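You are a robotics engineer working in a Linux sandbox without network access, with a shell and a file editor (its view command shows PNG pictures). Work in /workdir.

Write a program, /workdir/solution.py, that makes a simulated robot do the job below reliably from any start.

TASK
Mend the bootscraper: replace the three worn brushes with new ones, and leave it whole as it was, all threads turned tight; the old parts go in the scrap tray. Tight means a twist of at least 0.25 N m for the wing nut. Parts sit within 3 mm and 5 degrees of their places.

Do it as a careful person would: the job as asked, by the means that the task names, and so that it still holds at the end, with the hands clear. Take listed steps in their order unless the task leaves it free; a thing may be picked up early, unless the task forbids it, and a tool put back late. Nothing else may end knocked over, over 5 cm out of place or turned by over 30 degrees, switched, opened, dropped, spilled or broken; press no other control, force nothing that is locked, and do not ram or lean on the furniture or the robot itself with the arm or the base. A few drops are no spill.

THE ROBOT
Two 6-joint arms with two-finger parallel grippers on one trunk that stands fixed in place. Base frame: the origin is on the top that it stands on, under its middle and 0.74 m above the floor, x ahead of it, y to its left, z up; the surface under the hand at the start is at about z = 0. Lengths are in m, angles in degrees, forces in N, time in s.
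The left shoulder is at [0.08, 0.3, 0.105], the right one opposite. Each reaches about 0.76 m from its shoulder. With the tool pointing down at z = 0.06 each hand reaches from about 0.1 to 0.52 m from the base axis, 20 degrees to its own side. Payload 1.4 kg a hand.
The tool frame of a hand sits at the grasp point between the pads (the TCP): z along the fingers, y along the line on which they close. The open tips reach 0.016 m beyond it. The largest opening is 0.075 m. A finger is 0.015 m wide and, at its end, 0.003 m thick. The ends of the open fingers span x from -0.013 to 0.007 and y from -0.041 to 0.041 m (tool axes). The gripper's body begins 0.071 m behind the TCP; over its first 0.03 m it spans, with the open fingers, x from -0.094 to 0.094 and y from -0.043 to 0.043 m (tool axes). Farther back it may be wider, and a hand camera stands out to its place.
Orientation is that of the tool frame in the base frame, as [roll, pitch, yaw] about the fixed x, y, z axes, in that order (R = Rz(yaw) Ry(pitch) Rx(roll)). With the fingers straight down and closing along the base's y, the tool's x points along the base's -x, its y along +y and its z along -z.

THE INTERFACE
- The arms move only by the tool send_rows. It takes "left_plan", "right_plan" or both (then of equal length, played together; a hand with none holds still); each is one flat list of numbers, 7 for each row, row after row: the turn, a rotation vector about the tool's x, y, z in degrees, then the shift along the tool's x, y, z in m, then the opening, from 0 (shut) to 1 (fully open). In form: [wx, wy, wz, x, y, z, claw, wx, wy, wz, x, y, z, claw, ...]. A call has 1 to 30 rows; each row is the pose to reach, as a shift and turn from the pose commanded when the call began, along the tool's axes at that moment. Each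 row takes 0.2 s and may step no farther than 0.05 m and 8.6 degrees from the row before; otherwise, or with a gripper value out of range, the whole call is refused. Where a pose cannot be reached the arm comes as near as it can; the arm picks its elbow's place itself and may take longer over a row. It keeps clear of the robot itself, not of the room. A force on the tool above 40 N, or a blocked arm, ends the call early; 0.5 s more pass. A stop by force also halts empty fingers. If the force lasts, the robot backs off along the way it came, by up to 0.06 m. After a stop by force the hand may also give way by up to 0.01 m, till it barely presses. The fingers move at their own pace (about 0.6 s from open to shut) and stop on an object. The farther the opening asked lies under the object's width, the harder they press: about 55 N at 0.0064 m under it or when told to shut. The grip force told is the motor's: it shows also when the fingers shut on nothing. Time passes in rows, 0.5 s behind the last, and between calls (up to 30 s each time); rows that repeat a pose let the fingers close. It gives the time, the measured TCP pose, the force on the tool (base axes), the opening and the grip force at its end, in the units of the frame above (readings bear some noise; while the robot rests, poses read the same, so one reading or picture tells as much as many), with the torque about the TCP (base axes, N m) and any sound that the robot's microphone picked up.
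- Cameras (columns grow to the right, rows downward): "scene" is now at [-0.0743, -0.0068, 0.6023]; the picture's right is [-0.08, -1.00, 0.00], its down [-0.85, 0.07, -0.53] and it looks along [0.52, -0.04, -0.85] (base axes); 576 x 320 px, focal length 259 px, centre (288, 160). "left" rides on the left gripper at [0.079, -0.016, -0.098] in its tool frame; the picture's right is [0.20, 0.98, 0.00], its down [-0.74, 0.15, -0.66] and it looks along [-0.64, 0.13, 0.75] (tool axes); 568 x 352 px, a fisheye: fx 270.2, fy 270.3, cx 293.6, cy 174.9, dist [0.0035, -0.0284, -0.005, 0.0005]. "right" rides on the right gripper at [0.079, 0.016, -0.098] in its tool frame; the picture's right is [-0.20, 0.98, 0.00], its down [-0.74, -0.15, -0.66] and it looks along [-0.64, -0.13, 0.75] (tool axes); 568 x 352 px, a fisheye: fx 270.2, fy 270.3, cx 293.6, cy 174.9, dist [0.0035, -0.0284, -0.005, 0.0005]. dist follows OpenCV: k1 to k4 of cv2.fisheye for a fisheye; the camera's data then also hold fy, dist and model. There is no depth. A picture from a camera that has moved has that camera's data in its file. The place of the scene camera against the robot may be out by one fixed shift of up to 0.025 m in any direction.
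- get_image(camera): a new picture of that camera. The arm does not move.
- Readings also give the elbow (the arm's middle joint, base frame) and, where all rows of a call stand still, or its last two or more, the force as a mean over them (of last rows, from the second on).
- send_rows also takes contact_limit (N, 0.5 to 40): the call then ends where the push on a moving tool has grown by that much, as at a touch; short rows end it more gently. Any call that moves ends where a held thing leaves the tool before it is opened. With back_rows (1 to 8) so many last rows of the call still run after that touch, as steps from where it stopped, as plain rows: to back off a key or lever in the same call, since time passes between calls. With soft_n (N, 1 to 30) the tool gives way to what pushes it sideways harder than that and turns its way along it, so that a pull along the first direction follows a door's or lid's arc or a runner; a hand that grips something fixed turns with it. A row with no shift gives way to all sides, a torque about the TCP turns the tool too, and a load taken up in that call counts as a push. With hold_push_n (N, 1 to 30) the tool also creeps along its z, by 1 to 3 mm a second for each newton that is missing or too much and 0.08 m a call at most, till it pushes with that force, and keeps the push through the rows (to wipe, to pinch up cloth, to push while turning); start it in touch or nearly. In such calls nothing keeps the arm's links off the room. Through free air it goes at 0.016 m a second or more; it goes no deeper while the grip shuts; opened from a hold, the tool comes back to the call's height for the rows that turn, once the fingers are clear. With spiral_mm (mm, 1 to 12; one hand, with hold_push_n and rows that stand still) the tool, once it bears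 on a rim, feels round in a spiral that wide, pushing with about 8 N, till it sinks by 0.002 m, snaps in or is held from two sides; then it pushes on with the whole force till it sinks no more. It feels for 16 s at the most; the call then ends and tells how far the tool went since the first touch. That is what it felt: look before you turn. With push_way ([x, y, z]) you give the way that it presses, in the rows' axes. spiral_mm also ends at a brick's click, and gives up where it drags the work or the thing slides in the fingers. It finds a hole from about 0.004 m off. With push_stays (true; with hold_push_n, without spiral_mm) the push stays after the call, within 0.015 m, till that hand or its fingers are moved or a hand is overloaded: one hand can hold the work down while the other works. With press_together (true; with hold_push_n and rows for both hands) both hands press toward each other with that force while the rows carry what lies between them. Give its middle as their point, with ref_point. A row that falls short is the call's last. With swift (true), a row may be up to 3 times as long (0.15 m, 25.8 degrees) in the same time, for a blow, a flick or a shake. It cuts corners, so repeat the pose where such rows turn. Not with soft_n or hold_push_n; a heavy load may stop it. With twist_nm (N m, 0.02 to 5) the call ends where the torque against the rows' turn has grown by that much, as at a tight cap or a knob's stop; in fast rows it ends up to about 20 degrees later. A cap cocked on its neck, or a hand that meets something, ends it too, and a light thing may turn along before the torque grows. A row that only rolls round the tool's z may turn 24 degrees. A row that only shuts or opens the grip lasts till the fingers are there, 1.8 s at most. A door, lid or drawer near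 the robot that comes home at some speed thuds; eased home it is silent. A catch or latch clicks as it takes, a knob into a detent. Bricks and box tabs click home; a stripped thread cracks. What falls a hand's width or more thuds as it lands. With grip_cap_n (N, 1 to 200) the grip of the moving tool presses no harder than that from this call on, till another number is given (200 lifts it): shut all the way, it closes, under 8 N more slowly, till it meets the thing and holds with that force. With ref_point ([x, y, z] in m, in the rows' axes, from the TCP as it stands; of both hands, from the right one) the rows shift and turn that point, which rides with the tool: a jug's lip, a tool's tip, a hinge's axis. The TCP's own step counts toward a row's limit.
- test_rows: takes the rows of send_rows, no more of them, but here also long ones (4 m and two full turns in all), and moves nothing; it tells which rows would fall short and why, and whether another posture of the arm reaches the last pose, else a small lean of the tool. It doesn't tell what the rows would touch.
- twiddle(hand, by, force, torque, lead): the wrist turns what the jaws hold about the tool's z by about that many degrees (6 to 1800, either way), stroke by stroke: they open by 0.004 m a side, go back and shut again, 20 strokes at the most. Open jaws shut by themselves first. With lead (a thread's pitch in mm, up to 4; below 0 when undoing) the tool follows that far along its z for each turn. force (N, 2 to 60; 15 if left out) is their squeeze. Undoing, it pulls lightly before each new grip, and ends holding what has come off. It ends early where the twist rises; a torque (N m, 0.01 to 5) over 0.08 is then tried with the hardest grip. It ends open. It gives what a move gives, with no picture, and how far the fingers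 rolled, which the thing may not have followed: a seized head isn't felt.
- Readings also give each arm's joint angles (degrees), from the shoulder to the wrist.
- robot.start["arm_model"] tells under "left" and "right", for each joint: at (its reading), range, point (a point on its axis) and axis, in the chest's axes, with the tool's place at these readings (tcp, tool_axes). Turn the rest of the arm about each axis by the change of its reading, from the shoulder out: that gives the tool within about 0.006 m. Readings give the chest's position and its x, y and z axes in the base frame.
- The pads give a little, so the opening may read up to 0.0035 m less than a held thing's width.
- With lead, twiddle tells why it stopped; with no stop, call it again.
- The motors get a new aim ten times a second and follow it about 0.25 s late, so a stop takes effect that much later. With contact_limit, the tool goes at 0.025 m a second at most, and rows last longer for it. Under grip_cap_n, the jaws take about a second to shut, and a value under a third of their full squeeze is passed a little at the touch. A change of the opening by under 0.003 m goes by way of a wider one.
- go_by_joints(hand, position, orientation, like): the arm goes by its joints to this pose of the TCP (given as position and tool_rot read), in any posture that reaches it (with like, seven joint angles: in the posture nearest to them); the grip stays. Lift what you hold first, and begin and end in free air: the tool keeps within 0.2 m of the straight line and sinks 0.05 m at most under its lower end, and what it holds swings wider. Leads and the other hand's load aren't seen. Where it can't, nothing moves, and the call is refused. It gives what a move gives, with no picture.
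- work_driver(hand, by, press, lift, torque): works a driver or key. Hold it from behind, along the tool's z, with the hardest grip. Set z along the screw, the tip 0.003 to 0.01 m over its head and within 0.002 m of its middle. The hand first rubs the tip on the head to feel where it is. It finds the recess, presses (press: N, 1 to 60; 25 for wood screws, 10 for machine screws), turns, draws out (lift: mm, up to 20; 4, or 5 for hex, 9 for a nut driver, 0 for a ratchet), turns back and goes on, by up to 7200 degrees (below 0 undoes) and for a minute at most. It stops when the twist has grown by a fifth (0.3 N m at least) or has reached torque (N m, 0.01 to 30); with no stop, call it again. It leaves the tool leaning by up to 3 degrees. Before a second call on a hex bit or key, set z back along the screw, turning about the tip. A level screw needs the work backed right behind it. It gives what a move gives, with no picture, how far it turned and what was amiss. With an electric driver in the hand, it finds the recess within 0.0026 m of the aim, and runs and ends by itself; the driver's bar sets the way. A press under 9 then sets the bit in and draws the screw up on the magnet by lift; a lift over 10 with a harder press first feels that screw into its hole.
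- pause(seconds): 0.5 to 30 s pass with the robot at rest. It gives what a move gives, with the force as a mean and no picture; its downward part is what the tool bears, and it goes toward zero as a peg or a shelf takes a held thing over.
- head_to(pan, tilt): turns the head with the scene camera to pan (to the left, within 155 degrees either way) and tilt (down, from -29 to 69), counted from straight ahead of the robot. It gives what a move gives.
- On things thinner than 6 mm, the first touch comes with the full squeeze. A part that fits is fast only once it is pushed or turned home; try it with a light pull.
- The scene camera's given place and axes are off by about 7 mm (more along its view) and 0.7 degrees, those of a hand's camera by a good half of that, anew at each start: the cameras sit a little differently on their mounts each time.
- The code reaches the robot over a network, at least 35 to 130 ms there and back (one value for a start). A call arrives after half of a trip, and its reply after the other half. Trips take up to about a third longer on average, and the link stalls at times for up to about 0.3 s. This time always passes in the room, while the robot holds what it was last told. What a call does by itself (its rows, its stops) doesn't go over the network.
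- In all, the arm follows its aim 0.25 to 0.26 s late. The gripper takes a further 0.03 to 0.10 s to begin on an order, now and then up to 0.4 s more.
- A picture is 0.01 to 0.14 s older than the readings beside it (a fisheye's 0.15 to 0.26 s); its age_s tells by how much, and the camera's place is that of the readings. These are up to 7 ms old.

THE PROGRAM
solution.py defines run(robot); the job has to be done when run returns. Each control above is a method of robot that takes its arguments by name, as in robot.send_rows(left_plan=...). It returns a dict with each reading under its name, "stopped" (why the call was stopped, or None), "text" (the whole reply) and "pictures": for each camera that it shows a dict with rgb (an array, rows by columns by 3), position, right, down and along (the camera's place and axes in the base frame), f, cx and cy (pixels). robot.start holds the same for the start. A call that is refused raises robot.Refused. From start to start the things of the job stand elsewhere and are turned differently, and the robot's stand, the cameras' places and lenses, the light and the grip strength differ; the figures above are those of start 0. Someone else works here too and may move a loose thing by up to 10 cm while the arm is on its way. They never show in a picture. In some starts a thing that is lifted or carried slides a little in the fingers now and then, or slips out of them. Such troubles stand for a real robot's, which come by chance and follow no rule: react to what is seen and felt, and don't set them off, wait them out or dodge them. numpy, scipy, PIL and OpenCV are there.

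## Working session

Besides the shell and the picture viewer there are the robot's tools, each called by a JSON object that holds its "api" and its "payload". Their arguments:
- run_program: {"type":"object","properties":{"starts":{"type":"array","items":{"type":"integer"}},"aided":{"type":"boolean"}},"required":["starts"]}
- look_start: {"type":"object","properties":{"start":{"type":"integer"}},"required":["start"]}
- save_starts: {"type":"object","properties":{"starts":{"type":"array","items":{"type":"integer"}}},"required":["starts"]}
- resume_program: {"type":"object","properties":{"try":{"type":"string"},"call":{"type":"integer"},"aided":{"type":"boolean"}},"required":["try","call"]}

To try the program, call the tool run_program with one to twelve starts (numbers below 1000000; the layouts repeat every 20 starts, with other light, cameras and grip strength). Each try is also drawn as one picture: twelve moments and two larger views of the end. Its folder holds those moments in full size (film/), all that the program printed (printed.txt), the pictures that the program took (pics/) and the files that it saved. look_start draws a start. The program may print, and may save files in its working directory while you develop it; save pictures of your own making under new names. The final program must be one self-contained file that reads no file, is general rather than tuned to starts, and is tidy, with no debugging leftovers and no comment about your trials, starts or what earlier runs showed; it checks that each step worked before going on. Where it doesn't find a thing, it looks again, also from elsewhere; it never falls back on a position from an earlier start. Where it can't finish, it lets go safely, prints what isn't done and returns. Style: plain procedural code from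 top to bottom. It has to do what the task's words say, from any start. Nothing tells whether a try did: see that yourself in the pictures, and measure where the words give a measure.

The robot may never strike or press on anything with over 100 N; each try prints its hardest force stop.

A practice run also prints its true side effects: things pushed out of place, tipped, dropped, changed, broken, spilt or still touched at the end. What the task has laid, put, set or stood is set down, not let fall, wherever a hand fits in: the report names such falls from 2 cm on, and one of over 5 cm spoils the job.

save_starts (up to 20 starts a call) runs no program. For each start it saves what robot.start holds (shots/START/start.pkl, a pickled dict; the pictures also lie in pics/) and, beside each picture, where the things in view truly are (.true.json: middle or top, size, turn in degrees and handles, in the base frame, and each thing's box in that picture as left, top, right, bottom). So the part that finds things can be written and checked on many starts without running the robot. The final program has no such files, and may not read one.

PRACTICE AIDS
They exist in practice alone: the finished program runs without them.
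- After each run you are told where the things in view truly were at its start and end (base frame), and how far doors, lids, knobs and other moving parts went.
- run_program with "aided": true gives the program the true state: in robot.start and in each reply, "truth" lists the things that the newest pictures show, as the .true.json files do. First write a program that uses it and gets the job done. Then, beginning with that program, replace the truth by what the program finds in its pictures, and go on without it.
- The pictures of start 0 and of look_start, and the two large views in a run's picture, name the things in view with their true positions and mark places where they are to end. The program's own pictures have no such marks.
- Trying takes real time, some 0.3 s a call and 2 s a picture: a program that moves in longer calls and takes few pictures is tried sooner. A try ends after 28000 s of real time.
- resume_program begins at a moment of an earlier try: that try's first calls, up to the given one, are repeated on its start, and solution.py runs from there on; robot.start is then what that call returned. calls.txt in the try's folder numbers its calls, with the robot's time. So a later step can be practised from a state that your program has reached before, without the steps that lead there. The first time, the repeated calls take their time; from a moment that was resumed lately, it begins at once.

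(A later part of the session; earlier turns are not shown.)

```bash
cd /workdir/dev; sed -n 1,560p fin.py
```

```text
"""Mend the bootscraper.

The wing nuts are undone and the side brushes lifted off, the worn brushes go into the scrap tray and the new ones
into their seats, and the side brushes and nuts go back on and are turned tight. The job itself is at the end of the
file. Poses are 4 x 4 matrices in the base frame; lengths are in m and angles in degrees unless stated otherwise.
"""
import cv2
import numpy as np
from scipy.spatial import ConvexHull
from scipy.spatial.transform import Rotation
from scipy.special import expit

inv = np.linalg.inv
norm = np.linalg.norm
rad = np.radians


class Trouble(Exception):
    """A step went wrong and may be tried again."""


class Missing(Exception):
    """The job cannot go on."""


# ---------------------------------------------------------------- geometry

def rot(vector):
    return cv2.Rodrigues(np.asarray(vector, float))[0]


def rotvec(R):
    return Rotation.from_matrix(R).as_rotvec()


def pose(R=np.eye(3), p=(0, 0, 0)):
    T = np.eye(4)
    T[:3, :3], T[:3, 3] = R, p
    return T


def shift(x=0.0, y=0.0, z=0.0):
    return pose(p=(x, y, z))


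def turn(x=0.0, y=0.0, z=0.0):
    return pose(rot(rad([x, y, z])))


def pose_from(position, angles):
    return shift(*position) @ turn(z=angles[2]) @ turn(y=angles[1]) @ turn(x=angles[0])


def apply(T, points):
    return np.asarray(points, float) @ T[:3, :3].T + T[:3, 3]


def nudge(six):
    return pose(rot(six[3:]), six[:3])


def unnudge(T):
    return np.r_[T[:3, 3], rotvec(T[:3, :3])]


def cross_matrix(v):
    return np.array([[0, -v[2], v[1]], [v[2], 0, -v[0]], [-v[1], v[0], 0]])


def wrap(degrees, period=360):
    return (degrees + period / 2) % period - period / 2


def heading(T):
    return np.degrees(np.arctan2(T[1, 0], T[0, 0]))


def flat(T):
    """The upright pose on the table under T."""
    return shift(*T[:2, 3]) @ turn(z=heading(T))


def tilt_of(T):
    return np.degrees(np.arccos(np.clip(T[2, 2], -1, 1)))


def down(x=0.0, y=0.0, z=0.0, yaw=0.0, lean=0.0):
    """Tool pose with the fingers down; they lean towards yaw, away from the camera."""
    return shift(x, y, z) @ turn(z=yaw) @ turn(y=180 - lean)


def blend(A, B, t):
    return pose(A[:3, :3] @ rot(t * rotvec(A[:3, :3].T @ B[:3, :3])), A[:3, 3] + t * (B[:3, 3] - A[:3, 3]))


def apart(A, B):
    """Distance in m and angle in degrees between two poses."""
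    return norm(A[:3, 3] - B[:3, 3]), np.degrees(norm(rotvec(A[:3, :3].T @ B[:3, :3])))


# ---------------------------------------------------------------- pictures

TABLE, GREY, WOOD, BLUE, GREEN, TUFTS, RED, DARK, BROWN, WORN, STEEL, UNKNOWN = range(12)


def pixels(pic, X):
    """Points in the camera's frame to pixels."""
    r = np.hypot(X[:, 0], X[:, 1]) + 1e-12
    if "dist" in pic:
        th = np.arctan2(r, X[:, 2])
        s = th * np.polyval([*pic["dist"][::-1], 1], th * th) / r
    else:
        s = 1 / np.maximum(X[:, 2], 1e-3)
    return np.c_[pic["cx"] + pic["f"] * s * X[:, 0], pic["cy"] + pic.get("fy", pic["f"]) * s * X[:, 1]]


def rays(pic, uv):
    """Pixels to unit directions in the camera's frame."""
    x = (uv[:, 0] - pic["cx"]) / pic["f"]
    y = (uv[:, 1] - pic["cy"]) / pic.get("fy", pic["f"])
    r = np.hypot(x, y) + 1e-12
    th = np.arctan(r)
    if "dist" in pic:
        for _ in range(7):
            th = r / np.polyval([*pic["dist"][::-1], 1], th * th)
    return np.c_[np.sin(th) * x / r, np.sin(th) * y / r, np.cos(th)]


def classify(pic):
    """Add soft colour maps to a picture, balanced so that the table is grey."""
    img = cv2.GaussianBlur(pic["rgb"].astype(np.float32), (0, 0), 0.7)
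    logs = np.log(img + 6)
    a, b, light = logs[..., 0] - logs[..., 1], logs[..., 2] - logs[..., 1], img.mean(2)
    bright = light > np.percentile(light, 65)
    grey = bright & (np.abs(a + 0.1) < 0.2) & (np.abs(b + 0.04) < 0.12)
    grey = grey if grey.sum() > 500 else bright
    counts, a_bins, b_bins = np.histogram2d(a[grey], b[grey], bins=(70, 60), range=((-0.35, 0.35), (-0.3, 0.3)))
    i, j = np.unravel_index(cv2.GaussianBlur(counts, (0, 0), 2).argmax(), counts.shape)
    a, b, light = a - a_bins[i] - 0.005, b - b_bins[j] - 0.005, light / np.median(light[grey])
    tan, off_tan = 0.45 * a - 0.89 * b, 0.89 * a + 0.45 * b
    maps = {WOOD: expit((tan - 0.17) / 0.035) * expit((0.3 - off_tan) / 0.05) * expit((off_tan + 0.22) / 0.05),
            BLUE: expit((b - 0.27) / 0.05) * expit(-(a + 0.03) / 0.05),
            GREEN: expit((-a - 0.4) / 0.07) * expit((-b - 0.1) / 0.07),
            RED: expit((a - 0.5) / 0.07) * expit((b + 0.25) / 0.05)}
    plain = np.prod([1 - m for m in maps.values()], 0)
    maps[DARK] = plain * expit((0.58 - light) / 0.06)
    maps[TABLE] = plain - maps[DARK]
    maps[GREY] = expit((0.085 - np.hypot(a, b)) / 0.01)
    maps[BROWN] = expit((tan - 0.075) / 0.018) * (1 - maps[RED]) * (1 - maps[GREEN])
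    maps[WORN] = np.maximum(maps[BROWN], plain * expit((0.45 - light) / 0.05))
    a, b = (cv2.GaussianBlur(v, (0, 0), 0.8) for v in (a, b))
    unusual = np.hypot(*(v - cv2.medianBlur(np.uint8(np.clip(250 * v + 128, 0, 255)), 61) / 250 + 0.51 for v in (a, b)))
    maps[STEEL] = (expit((unusual - 0.03) / 0.006) * expit((0.15 - np.hypot(a, b - 0.08)) / 0.015)
                   * expit((b - 0.5 * a + 0.02) / 0.015) * expit((light - 0.3) / 0.03))
    maps[TUFTS] = np.log(maps[GREEN] * img[..., 1] + 20)
    pic.update(img=img, hidden=np.zeros(light.shape, bool), maps={k: m.astype(np.float32) for k, m in maps.items()})
    return pic


def sample(image, uv):
    uv = uv.astype(np.float32)
    return cv2.remap(image, uv[..., 0], uv[..., 1], cv2.INTER_LINEAR, borderMode=cv2.BORDER_REPLICATE)


def sample_maps(pic, colours, uv, blur=0):
    values = np.zeros(uv.shape[:2], np.float32)
    for colour in np.unique(colours):
        image = cv2.GaussianBlur(pic["maps"][colour], (0, 0), blur) if blur else pic["maps"][colour]
        values[colours == colour] = sample(image, uv[colours == colour])
    return values


def in_view(pic, X):
    """Which points (camera frame) lie in the picture and not behind the fingers."""
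    uv = pixels(pic, X)
    height, width = pic["hidden"].shape
    ok = (uv[:, 0] > 4) & (uv[:, 0] < width - 5) & (uv[:, 1] > 4) & (uv[:, 1] < height - 5) & (X[:, 2] > 0.005)
    ok[ok] = ~pic["hidden"][uv[ok, 1].astype(int), uv[ok, 0].astype(int)]
    return ok


# ---------------------------------------------------------------- fitting shapes to pictures

def box(x, y, z, colour, radius=0.0):
    """A coloured box. Its edges are matched to pictures if their radius is given."""
    return np.array([min(x), min(y), min(z)]), np.array([max(x), max(y), max(z)]), colour, radius


def moved(T, boxes):
    """Upright boxes around these, once shifted and turned."""
    return [box(*apply(T, cloud([b], 9)).T, b[2], b[3]) for b in boxes]


def cloud(boxes, spacing=0.014):
    """Points all through these boxes."""
    grids = [np.meshgrid(*(np.linspace(a, b, int((b - a) / spacing) + 2) for a, b in zip(*ends[:2]))) for ends in boxes]
    return np.concatenate([np.stack(grid, -1).reshape(-1, 3) for grid in grids])


def cast(scene, directions):
    """Distance and colour of the first box that each ray from the camera meets."""
    depth, colour = np.full(len(directions), 9.0), np.full(len(directions), TABLE)
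    for T, boxes in scene:
        back = inv(T)
        d = back[:3, :3] @ directions.T
        d[np.abs(d) < 1e-9] = 1e-9
        for low, high, kind, _ in boxes:
            a, b = (low - back[:3, 3])[:, None] / d, (high - back[:3, 3])[:, None] / d
            near, far = np.minimum(a, b).max(0), np.maximum(a, b).min(0)
            hit = (near < far) & (near > 0) & (near < depth)
            depth[hit], colour[hit] = near[hit], kind
    return depth, colour


def edge_normals(pic, T, points, directions):
    along = pixels(pic, apply(T, points + 1e-4 * directions)) - pixels(pic, apply(T, points))
    return along[:, ::-1] * [1, -1] / (norm(along, axis=1)[:, None] + 1e-12)


def in_sight(pic, scene, X):
    distance = norm(X, axis=1)
    return in_view(pic, X) & (cast(scene, X / distance[:, None])[0] > distance - 0.0005)


def outline(pic, T, boxes, others):
    """Visible points on box edges where the colour changes: points, outward normals, inner colour."""
    edges = []
    for low, high, colour, radius in boxes:
        for axis in range(3) if radius else ():
            for first, second in (-1, -1), (-1, 1), (1, -1), (1, 1):
                corner, along = np.roll([0, first, second], axis), np.eye(3)[axis]
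                steps = ticks((high - low)[axis] / 2 - 0.0015, 0.003)[:, None]
                points = (low + high + corner * (high - low)) / 2 + steps * along
                edges.append(np.c_[points, np.tile([*along, *corner, radius, colour], (len(steps), 1))])
    edges, scene = np.concatenate(edges), [(T, boxes), *others]
    edges = edges[in_sight(pic, scene, apply(T, edges[:, :3]))]
    points, along, corners, radii, colours = np.split(edges, [3, 6, 9, 10], 1)
    uv, normals, colours = pixels(pic, apply(T, points)), edge_normals(pic, T, points, along), colours[:, 0].astype(int)
    a, far_a, b, far_b = (cast(scene, rays(pic, uv + k * normals))[1] for k in (-0.4, -3, 0.4, 3))
    flip = b == colours
    normals[flip] *= -1
    ok = (a != b) & (a == far_a) & (b == far_b) & ((a == colours) | flip) & (np.where(flip, a, b) != UNKNOWN)
    out = np.cross(along, points - inv(T)[:3, 3])
    out *= (np.sign((out * corners).sum(1)) / norm(out, axis=1))[:, None]
    return (points + radii * (out - corners))[ok], normals[ok], colours[ok]


TUFT = np.array([0.008, 0.0085, 0])
GAPS = np.array([TUFT * (i, j, 0) + (0, 0, 0.038) for i in range(-8, 9) for j in (-1, 0, 1)])
CELL = np.array([(a, b, 0) for a in np.arange(-2.5, 3) / 6 for b in np.arange(-2.5, 3) / 6])


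def find_gaps(pic, T, scene):
    """Where the dark gaps between a new brush's tufts lie: points, weighted normals, places found, which are clear."""
    X = apply(T, (GAPS[:, None] + CELL * TUFT).reshape(-1, 3))
    seen = in_sight(pic, scene, X).reshape(len(GAPS), -1).all(1)
    light = sample(pic["maps"][TUFTS], pixels(pic, X).reshape(len(GAPS), -1, 2))
    uv, found = pixels(pic, apply(T, GAPS)), []
    for axis in 0, 1:
        step, normals = TUFT * np.eye(3)[axis], edge_normals(pic, T, GAPS, np.eye(3)[1 - axis])
        wave = -light @ np.exp(2j * np.pi * CELL[:, axis]) / len(CELL)
        size = np.abs(((pixels(pic, apply(T, GAPS + step)) - uv) * normals).sum(1))
        places = pixels(pic, apply(T, GAPS + step * np.angle(wave)[:, None] / (2 * np.pi)))
        found.append([v[seen & (size > 7)] for v in (GAPS, normals * np.minimum(14 / size, 1)[:, None], places,
                                                     np.abs(wave) > 0.02)])
    return [np.concatenate(v) for v in zip(*found)]


def find_edges(pic, uv, normals, colours, span):
    """Where each colour really ends along its normal, and whether such an end was found."""
    steps, rows = np.arange(-span - 6, span + 7), np.arange(len(uv))
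    probes = uv[:, None] + steps[None, :, None] * normals[:, None]
    share = sample_maps(pic, colours, probes)
    fall = sum(share[:, 6 - k:-6 - k] - share[:, 6 + k:-6 + k] for k in (1, 2, 3)) / 3
    best = (fall * (1 - 0.3 * (steps[6:-6] / span) ** 2)).argmax(1)
    profile = sample(pic["img"], probes)[rows[:, None], best[:, None] + np.arange(13)]
    profile = np.einsum("ntk,nk->nt", profile, profile[:, 2:4].mean(1) - profile[:, 9:11].mean(1))
    slope = profile[:, :-2] - profile[:, 2:]
    peak = 3 + slope[:, 3:8].argmax(1)
    before, at, after = slope[rows, peak - 1], slope[rows, peak], slope[rows, peak + 1]
    fine = np.clip(0.5 * (before - after) / np.minimum(before - 2 * at + after, -1e-3), -1, 1)
    found = uv + (best - span + peak - 5 + fine)[:, None] * normals
    return found, (fall[rows, best] > 0.4) & (sample(pic["hidden"].astype(np.uint8), found[None])[0] == 0)


def slide_outline(pic, uv, normals, colours, span):
    """Shift and turn an outline in the picture to where it matches best."""
    steps = np.arange(-span, span + 1, 3.0)
    shifts = np.array([(a, b) for a in steps for b in steps])
    middle, few, best = uv.mean(0), slice(None, None, len(uv) // 200 + 1), (-9, uv)
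    for angle in rad(np.arange(-6, 7, 2)):
        turned = (uv - middle) @ rot([0, 0, angle])[:2, :2] + middle
        inner, outer = (sample_maps(pic, colours[few], (turned + k * normals)[few, None] + shifts, 2) for k in (-4, 4))
        score = (inner - outer).mean(0) * (1 - 0.15 * (shifts ** 2).sum(1) / span ** 2)
        if score.max() > best[0]:
            best = score.max(), turned + shifts[score.argmax()]
    return best[1]


def align(pic, T, points, normals, found, prior, prior_info, scale):
    """Robust least squares: bring model points onto the found edges. Returns the pose and its information."""
    for _ in range(5):
        uv = pixels(pic, apply(T, points))
        miss = ((found - uv) * normals).sum(1)
        J = np.stack([((pixels(pic, apply(T @ nudge(1e-5 * e), points)) - uv) * normals).sum(1) / 1e-5
                      for e in np.eye(6)], 1)
        weight = 1 / ((1 + (miss / scale) ** 2) * max(scale, 1.8)) ** 2
        info = J.T @ (J * weight[:, None]) + prior_info
        T = T @ nudge(np.linalg.solve(info, J.T @ (weight * miss) + prior_info @ unnudge(inv(T) @ prior)))
    return T, info


def fit(pic, prior, covariance, shape, gaps=None, start=None):
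    """Fit a pose in the camera's frame to the outline shape(T) and to gaps(T). Returns pose, covariance, share matched."""
    T, prior_info, rounds = prior if start is None else start, inv(covariance), [(4, 1.5), (3, 1), (3, 1), (3, 1)]
    points, normals, colours = shape(T)
    if len(points) >= 20 and (start is None or not gaps):
        uv, rounds = pixels(pic, apply(T, points)), [(10, 6), (7, 3)] + rounds
        scatter = sum((pixels(pic, apply(T @ nudge(e), points)) - uv) ** 2 for e in np.linalg.cholesky(covariance).T)
        scatter = np.sqrt(np.median(scatter.sum(1)))
        if scatter > 4 and start is None:
            found = slide_outline(pic, uv, normals, colours, min(3 * int(scatter), 45))
            T, _ = align(pic, T, np.r_[points, points], np.repeat(np.eye(2), len(points), 0), np.r_[found, found],
                         prior, prior_info, 20)
    for span, scale in rounds:
        points, normals, colours = shape(T)
        matches = [gaps(T)] if gaps and span < 5 else []
        if len(points):
            matches.append((points, normals, *find_edges(pic, pixels(pic, apply(T, points)), normals, colours, span)))
        if sum(len(match[0]) for match in matches) < 20:
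            if span > 4:
                continue
            return prior, covariance, 0.0
        points, normals, found, ok = map(np.concatenate, zip(*matches))
        T, info = align(pic, T, points[ok], normals[ok], found[ok], prior, prior_info, scale)
    miss = ((found - pixels(pic, apply(T, points))) * normals).sum(1)
    good = ok & (np.abs(miss) < 1.5)
    return T, inv(info), good.mean()


# ---------------------------------------------------------------- searching pictures from above

def overhead(pic, image, xs, ys, z, unseen=0.0):
    """A picture's map laid onto the level plane at height z."""
    x, y = np.meshgrid(xs, ys)
    X = apply(inv(pic["camera"]), np.c_[x.ravel(), y.ravel(), np.full(x.size, z)])
    values = sample(image, pixels(pic, X).reshape(*x.shape, 2))
    return np.where(in_view(pic, X).reshape(x.shape), values, np.float32(unseen))


def ticks(span, cell):
    return cell * np.arange(-int(span / cell), int(span / cell) + 1)


def sweep(image, kernel):
    return cv2.filter2D(image, -1, kernel.astype(np.float32), borderType=cv2.BORDER_CONSTANT)


def spot(pics, marks, period, centre, radius, z, least):
    """Where things with these coloured boxes stand at height z: (score, pose), best first."""
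    cell, band = 0.003 + radius / 400, 0.012
    size = max(norm(np.maximum(-low, high)[:2]) for low, high, _, _ in marks) + band
    xs, ys = centre[0] + ticks(radius + size, cell), centre[1] + ticks(radius + size, cell)
    maps = []
    for low, high, colour, _ in marks:
        colour = np.max([np.minimum(*(overhead(pic, pic["maps"][colour], xs, ys, z + end[2]) for end in (low, high)))
                         for pic in pics], 0)
        bare = np.min([overhead(pic, pic["maps"][TABLE], xs, ys, z + high[2], 9) for pic in pics], 0)
        maps.append((colour, colour + np.where(bare < 2, -0.5 * bare, 0.2).astype(np.float32)))
    x, y = np.meshgrid(ticks(size, cell), ticks(size, cell))
    best, yaws = np.zeros((len(ys), len(xs))), np.zeros((len(ys), len(xs)))
    for yaw in range(-period // 2, period // 2, 4):
        local, score, total = apply(turn(z=-yaw), np.stack([x, y, 0 * x], -1))[..., :2], 0, 0
        for (low, high, _, _), (around, inside) in zip(marks, maps):
            outside = np.maximum(low[:2] - local, local - high[:2]).max(-1)
            kernel = np.clip(-outside / cell, -1, 1) * (np.abs(outside) < band)
            score = score + sweep(inside, kernel.clip(0, 1)) + sweep(around, kernel.clip(-1, 0))
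            total += kernel.clip(0, 1).sum()
        yaws[score / total > best] = yaw
        best = np.maximum(best, score / total)
    x, y = np.meshgrid(xs, ys)
    best[np.hypot(x - centre[0], y - centre[1]) > radius] = 0
    found = []
    while best.max() > least:
        i = np.unravel_index(best.argmax(), best.shape)
        found.append((best[i], shift(x[i], y[i], z) @ turn(z=yaws[i])))
        local = apply(inv(found[-1][1]), np.stack([x, y, 0 * x], -1))
        best[(np.abs(local[..., 0]) < size + 0.03) & (np.abs(local[..., 1]) < 0.035)] = 0
    return found


HUB_TOP = 0.012


def spot_nut(pic, centre, radius, z, least):
    """Where upright wing nuts stand, best first: a dark bore in a bright ring, and two wing tips that mirror the sky."""
    cell = 0.0005
    xs, ys = centre[0] + ticks(radius + 0.02, cell), centre[1] + ticks(radius + 0.02, cell)
    logs = np.log(pic["img"] + 6)
    light = overhead(pic, logs[..., 2], xs, ys, z + HUB_TOP)
    x, y = np.meshgrid(ticks(0.008, cell), ticks(0.008, cell))
    r, angle = np.hypot(x, y), np.degrees(np.arctan2(y, x))
    areas = [r < 0.004] + [(np.abs(r - 0.006) < 0.001) & (np.abs(wrap(angle - a)) < 30) for a in range(0, 360, 45)]
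    bore, *ring = (sweep(light, area / area.sum()) for area in areas)
    score = ((np.min(ring, 0) + np.mean(ring, 0)) / 2 - bore) * (sweep(1.0 * (light == 0), r < 0.008) < 0.5)
    x, y = np.meshgrid(xs, ys)
    score[np.hypot(x - centre[0], y - centre[1]) > radius] = 0
    tint, found = cv2.GaussianBlur(logs[..., 2] - logs[..., 1], (0, 0), 2), []
    while score.max() > least and len(found) < 4:
        i = np.unravel_index(score.argmax(), score.shape)
        poses = [shift(x[i], y[i], z) @ turn(z=yaw) for yaw in range(-90, 90, 4)]
        tips = [apply(inv(pic["camera"]) @ T, [(0.0155, 0, 0.021), (-0.0155, 0, 0.021)]) for T in poses]
        found.append((score[i], poses[sample(tint, np.array([pixels(pic, X) for X in tips])).sum(1).argmax()]))
        score[np.hypot(x - x[i], y - y[i]) < 0.02] = 0
    return found
def honeycomb(spacing, stretch):
    """Evenly spread points, in the order of ever wider ellipses that are this much longer in x."""
    points = [(spacing * (i + j % 2 / 2), 0.85 * spacing * j) for j in range(-2, 3) for i in range(-4, 5)]
    return sorted(points, key=lambda point: np.hypot(point[0] / stretch, point[1]))


# ---------------------------------------------------------------- the parts
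# Each part has x along its length, and its origin under its middle or its hole.
# boxes, solids: its shape             sharp: whether its outline always shows
# marks: what to search for            least: the score at which it counts as spotted
# period: the turn after which it looks the same
# entry: how far it sinks into its seat
# way_in: shifts (mm), roll and pitch on its way there, which let the seat's sides guide it
# tries: shifts (mm, ahead of the hand and to its left) for feeling it onto a stud
# slides: how far it may have slid down in the fingers; the rest tells how it is held.

STUD_Y, STUD_TOP, STUD_WIDTH, PITCH, THREAD, SIDE_TOP, RAIL = 0.1015, 0.099, 0.0095, 0.00125, 0.008, 0.086, 0.014
SOLE_GRIP = dict(period=180, entry=0.014, width=0.04, opening=0.05, weight=1.0, middle=0.0, height=0.0085,
                 leans=(10, 20, 0, 30), offsets=(0, 0.02, -0.02, 0.035, -0.035, 0.06, -0.06), hover=0.05, tries=[])
BASE = dict(kind="base", sharp=True, period=180, least=0.2,
            marks=[box((-0.105, 0.105), (-0.135, 0.135), (0.007, 0.007), BLUE)],
            boxes=[box((-0.1047, 0.1047), (-0.1347, 0.1347), (0.0017, 0.0077), BLUE, 0.003)]
            + [part for T in (turn(), turn(z=180)) for part in moved(T, [
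                box((-0.095, 0.095), (0.115, 0.119), (0.008, 0.036), BLUE, 0.001),
                box((-0.095, 0.095), (0.093, 0.115), (0.008, 0.022), BLUE),
                box((-0.086, 0.086), (0.05, 0.093), (0.008, 0.017), BLUE),
                box((-0.004, 0.004), (STUD_Y - 0.004, STUD_Y + 0.004), (0.008, STUD_TOP), UNKNOWN)])])
TRAY = dict(kind="tray", sharp=True, period=90, least=0.2, marks=[box((-0.11, 0.11), (-0.11, 0.11), (0.004, 0.03), RED)],
            boxes=[box((-0.108, 0.108), (-0.108, 0.108), (0, 0.004), RED)]
            + [part for yaw in (0, 90, 180, 270) for part in moved(turn(z=yaw), [
                box((-0.11, 0.11), (0.106, 0.11), (0, 0.035), RED, 0.001)])])
NEW_BRUSH = dict(SOLE_GRIP, kind="new brush", sharp=True,
                 marks=[box((-0.072, 0.072), (-0.017, 0.017), (0.022, 0.036), GREEN)],
                 way_in=[(-5, -4.5, 18, 8, 3.5), (-5, -4.5, 6, 8, 3.5), (3, -4.5, 6, 8, 3.5), (3, -4.5, 4, 8, 0),
                         (1, 3, 4, 8, 0), (1, 3, 1, 0, 0)], slides=(0, -0.003, 0.003, 0.006, 0.009),
                 boxes=[box((-0.092, 0.092), (-0.02, 0.02), (0, 0.014), WOOD, 0.0015),
                        box((-0.073, 0.073), (-0.018, 0.018), (0.014, 0.038), GREEN)])
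WORN_BRUSH = dict(SOLE_GRIP, kind="worn brush", sharp=False, way_in=[], slides=(),
                  marks=[box((-0.085, 0.085), (-0.02, 0.02), (0.01, 0.03), WORN)],
                  boxes=[box((-0.092, 0.092), (-0.02, 0.02), (0, 0.014), WORN, 0.0015),
                         box((-0.076, 0.076), (-0.02, 0.02), (0.014, 0.038), UNKNOWN)])
SIDE_BRUSH = dict(kind="side brush", sharp=True, period=360, entry=STUD_TOP - 0.022, width=0.056, opening=0.075,
                  weight=2.5, middle=-0.016, height=0.035, leans=(15, 20, 25, 30), offsets=(0, -0.02), hover=0.05,
                  way_in=[], slides=(0, 0.015, 0.03), tries=honeycomb(2, 2.4)[:23],
                  marks=[box((-0.088, 0.088), (-0.024, 0.012), (0.064, 0.064), WOOD),
                         box((-0.08, 0.08), (-0.044, -0.024), (0.06, 0.06), DARK)],
                  boxes=[box((-0.088, 0.088), (-0.024, 0.012), (0, 0.064), WOOD, 0.0016),
                         box((-0.08, 0.08), (-0.044, -0.024), (0.024, 0.062), DARK)])
NUT = dict(kind="nut", sharp=False, period=180, entry=STUD_TOP - SIDE_TOP - THREAD, width=0.0165, opening=0.075,
           weight=0.2, middle=0.0, height=0.009, leans=(10, 15, 20), offsets=(0,), hover=0.03, marks=[], way_in=[],
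           slides=(), tries=[(x - 2, y) for x, y in honeycomb(2.6, 1.6)[:21]],
           boxes=[box((-0.02, 0.02), (-0.012, 0.012), (0, 0.022), UNKNOWN)])

WING = np.array([(7.5, 1.5), (11, 1.5), (20, 15), (19.5, 20), (16.5, 22), (13, 20.5), (7.5, 11)]) / 1000
HUB = np.array([(0.0083 * np.cos(a), 0.0083 * np.sin(a), z) for a in rad(range(0, 360, 30)) for z in (0, HUB_TOP)])
WINGS = [np.array([(side * x, y, z) for x, z in WING for y in (-0.0018, 0.0018)]) for side in (-1, 1)]
NUT["solids"] = [(corners, STEEL) for corners in (*WINGS, HUB)]
for brush in NEW_BRUSH, WORN_BRUSH, SIDE_BRUSH:
    brush["solids"] = [(cloud([b], 9), BROWN if brush is WORN_BRUSH else b[2]) for b in brush["boxes"]]

SOLE_SEATS = [shift(x, 0, 0.008) @ turn(z=90) for x in (-0.062, 0, 0.062)]
SIDE_SEATS = {"left": shift(0, STUD_Y, 0.022), "right": shift(0, -STUD_Y, 0.022) @ turn(z=180)}
NUT_SEATS = {"left": shift(0, STUD_Y, SIDE_TOP) @ turn(z=90), "right": shift(0, -STUD_Y, SIDE_TOP) @ turn(z=90)}
TRAY_SEATS = [shift(0, y, 0.004) for y in (-0.062, 0, 0.062)]
SEATS = {"new brush": SOLE_SEATS, "worn brush": SOLE_SEATS, "side brush": SIDE_SEATS.values(), "nut": []}

# Shifts away from the rail (mm) and turns about the stud, for feeling a side brush down behind its rail.
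PAST_RAIL = [(1.5, 0), (2, 1.2), (2, -1.2), (3.5, 0), (2, 2.4), (2, -2.4), (4, 1.2), (4, -1.2), (0, 0),
             (2, 3.6), (2, -3.6)]


# ---------------------------------------------------------------- the arms

SIDE = {"left": 1, "right": -1}
JOINTS = [0, 1, 3, 4, 5, 6]
OPEN = 0.075
BACKLASH = np.array([0.14, 0, 0, 0.03, 0.07, 0.04])          # degrees by which each joint trails its motor
FRICTION = np.array([0.24, 0.55, 0.58, 0.43, 0.38, 0.37])    # degrees by which each motor trails its aim
DRAG = np.array([0, 1.6, 0.7, 0.7, 0, 0])                    # further degrees for each m of reach over 0.2
STIFFNESS = rad([80, 80, 80, 10, 10, 10])                    # N m per degree between aim and motor
GIVE = np.array([0, 0, 0, 0.47, 0.47, 0])                    # degrees per N m between motor and joint


def forward(arm, q):
    """Tool pose and Jacobian at joint angles q."""
    T, lines = arm["chest"], []
    for axis, point, angle in zip(arm["axes"], arm["points"], rad(q - arm["at"])):
        lines.append((T[:3, :3] @ axis, apply(T, point)))
        R = rot(axis * angle)
        T = T @ pose(R, point - R @ point)
    T = T @ arm["tool"]
    return T, np.array([[*(cross_matrix(a) @ (T[:3, 3] - p)), *a] for a, p in lines]).T


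def inverse(arm, T, q=None):
    """Joint angles for a tool pose (near q, if given), and whether they reach it."""
    if q is None:
        out = bearing(arm, T)
        q = np.array([out * arm["axes"][0][2], 25, 76, 79, 90, wrap(heading(T @ turn(y=180)) - out) * arm["axes"][5][2]])
    for _ in range(30):
        now, J = forward(arm, q)
        miss = np.r_[T[:3, 3] - now[:3, 3], rotvec(T[:3, :3] @ now[:3, :3].T)]
        if np.abs(miss).max() < 2e-5:
            return q, True
        step = np.linalg.solve(J.T @ J + 1e-5 * np.eye(6), J.T @ miss)
        q = q + np.degrees(step * min(1, 0.4 / np.abs(step).max()))
    return q, False


def bearing(arm, T):
    """The direction from the shoulder to T, in degrees."""
    x, y = T[:2, 3] - arm["points"][0][:2]
    return np.degrees(np.arctan2(y, x))


def reach(arm, T):
    """The level distance from the shoulder to T."""
    return norm(T[:2, 3] - arm["points"][0][:2])


def sag(arm, q):
    """The degrees by which the hand's weight bends the wrist beyond its motors."""
    T, J = forward(arm, q)
    weight = np.array([0, 0, -9.0])
    return GIVE * (J.T @ np.r_[weight, np.cross(-0.1 * T[:3, 2], weight)])


def new_arm(start, name):
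    model = start["arm_model"][name]
    arm = {key: np.array(model[source], float)[JOINTS]
           for key, source in (("axes", "axis"), ("points", "point"), ("at", "at"), ("range", "range"))}
    arm["axes"] /= norm(arm["axes"], axis=1)[:, None]
    u, _, vt = np.linalg.svd(np.array(model["tool_axes"]).T)
    arm.update(name=name, side=SIDE[name], tool=pose(u @ vt, model["tcp"]), chest=shift(*start["chest position"]))
    arm.update(motors=arm["at"], slack=np.zeros(6))
    take_readings(arm, start)
    arm.update(aim=arm["motors"], sent=arm["read"], opening=arm["gap"], jolted=False)
    return arm


def take_readings(arm, reply):
    name = arm["name"]
    arm["told"] = [[float(v) for v in reply[name + key]] for key in ("_position", "_tool_rot", "_joint angles")]
    arm["read"] = pose_from(*arm["told"][:2])
    motors = inverse(arm, arm["read"], np.array(arm["told"][2])[JOINTS])[0]
```

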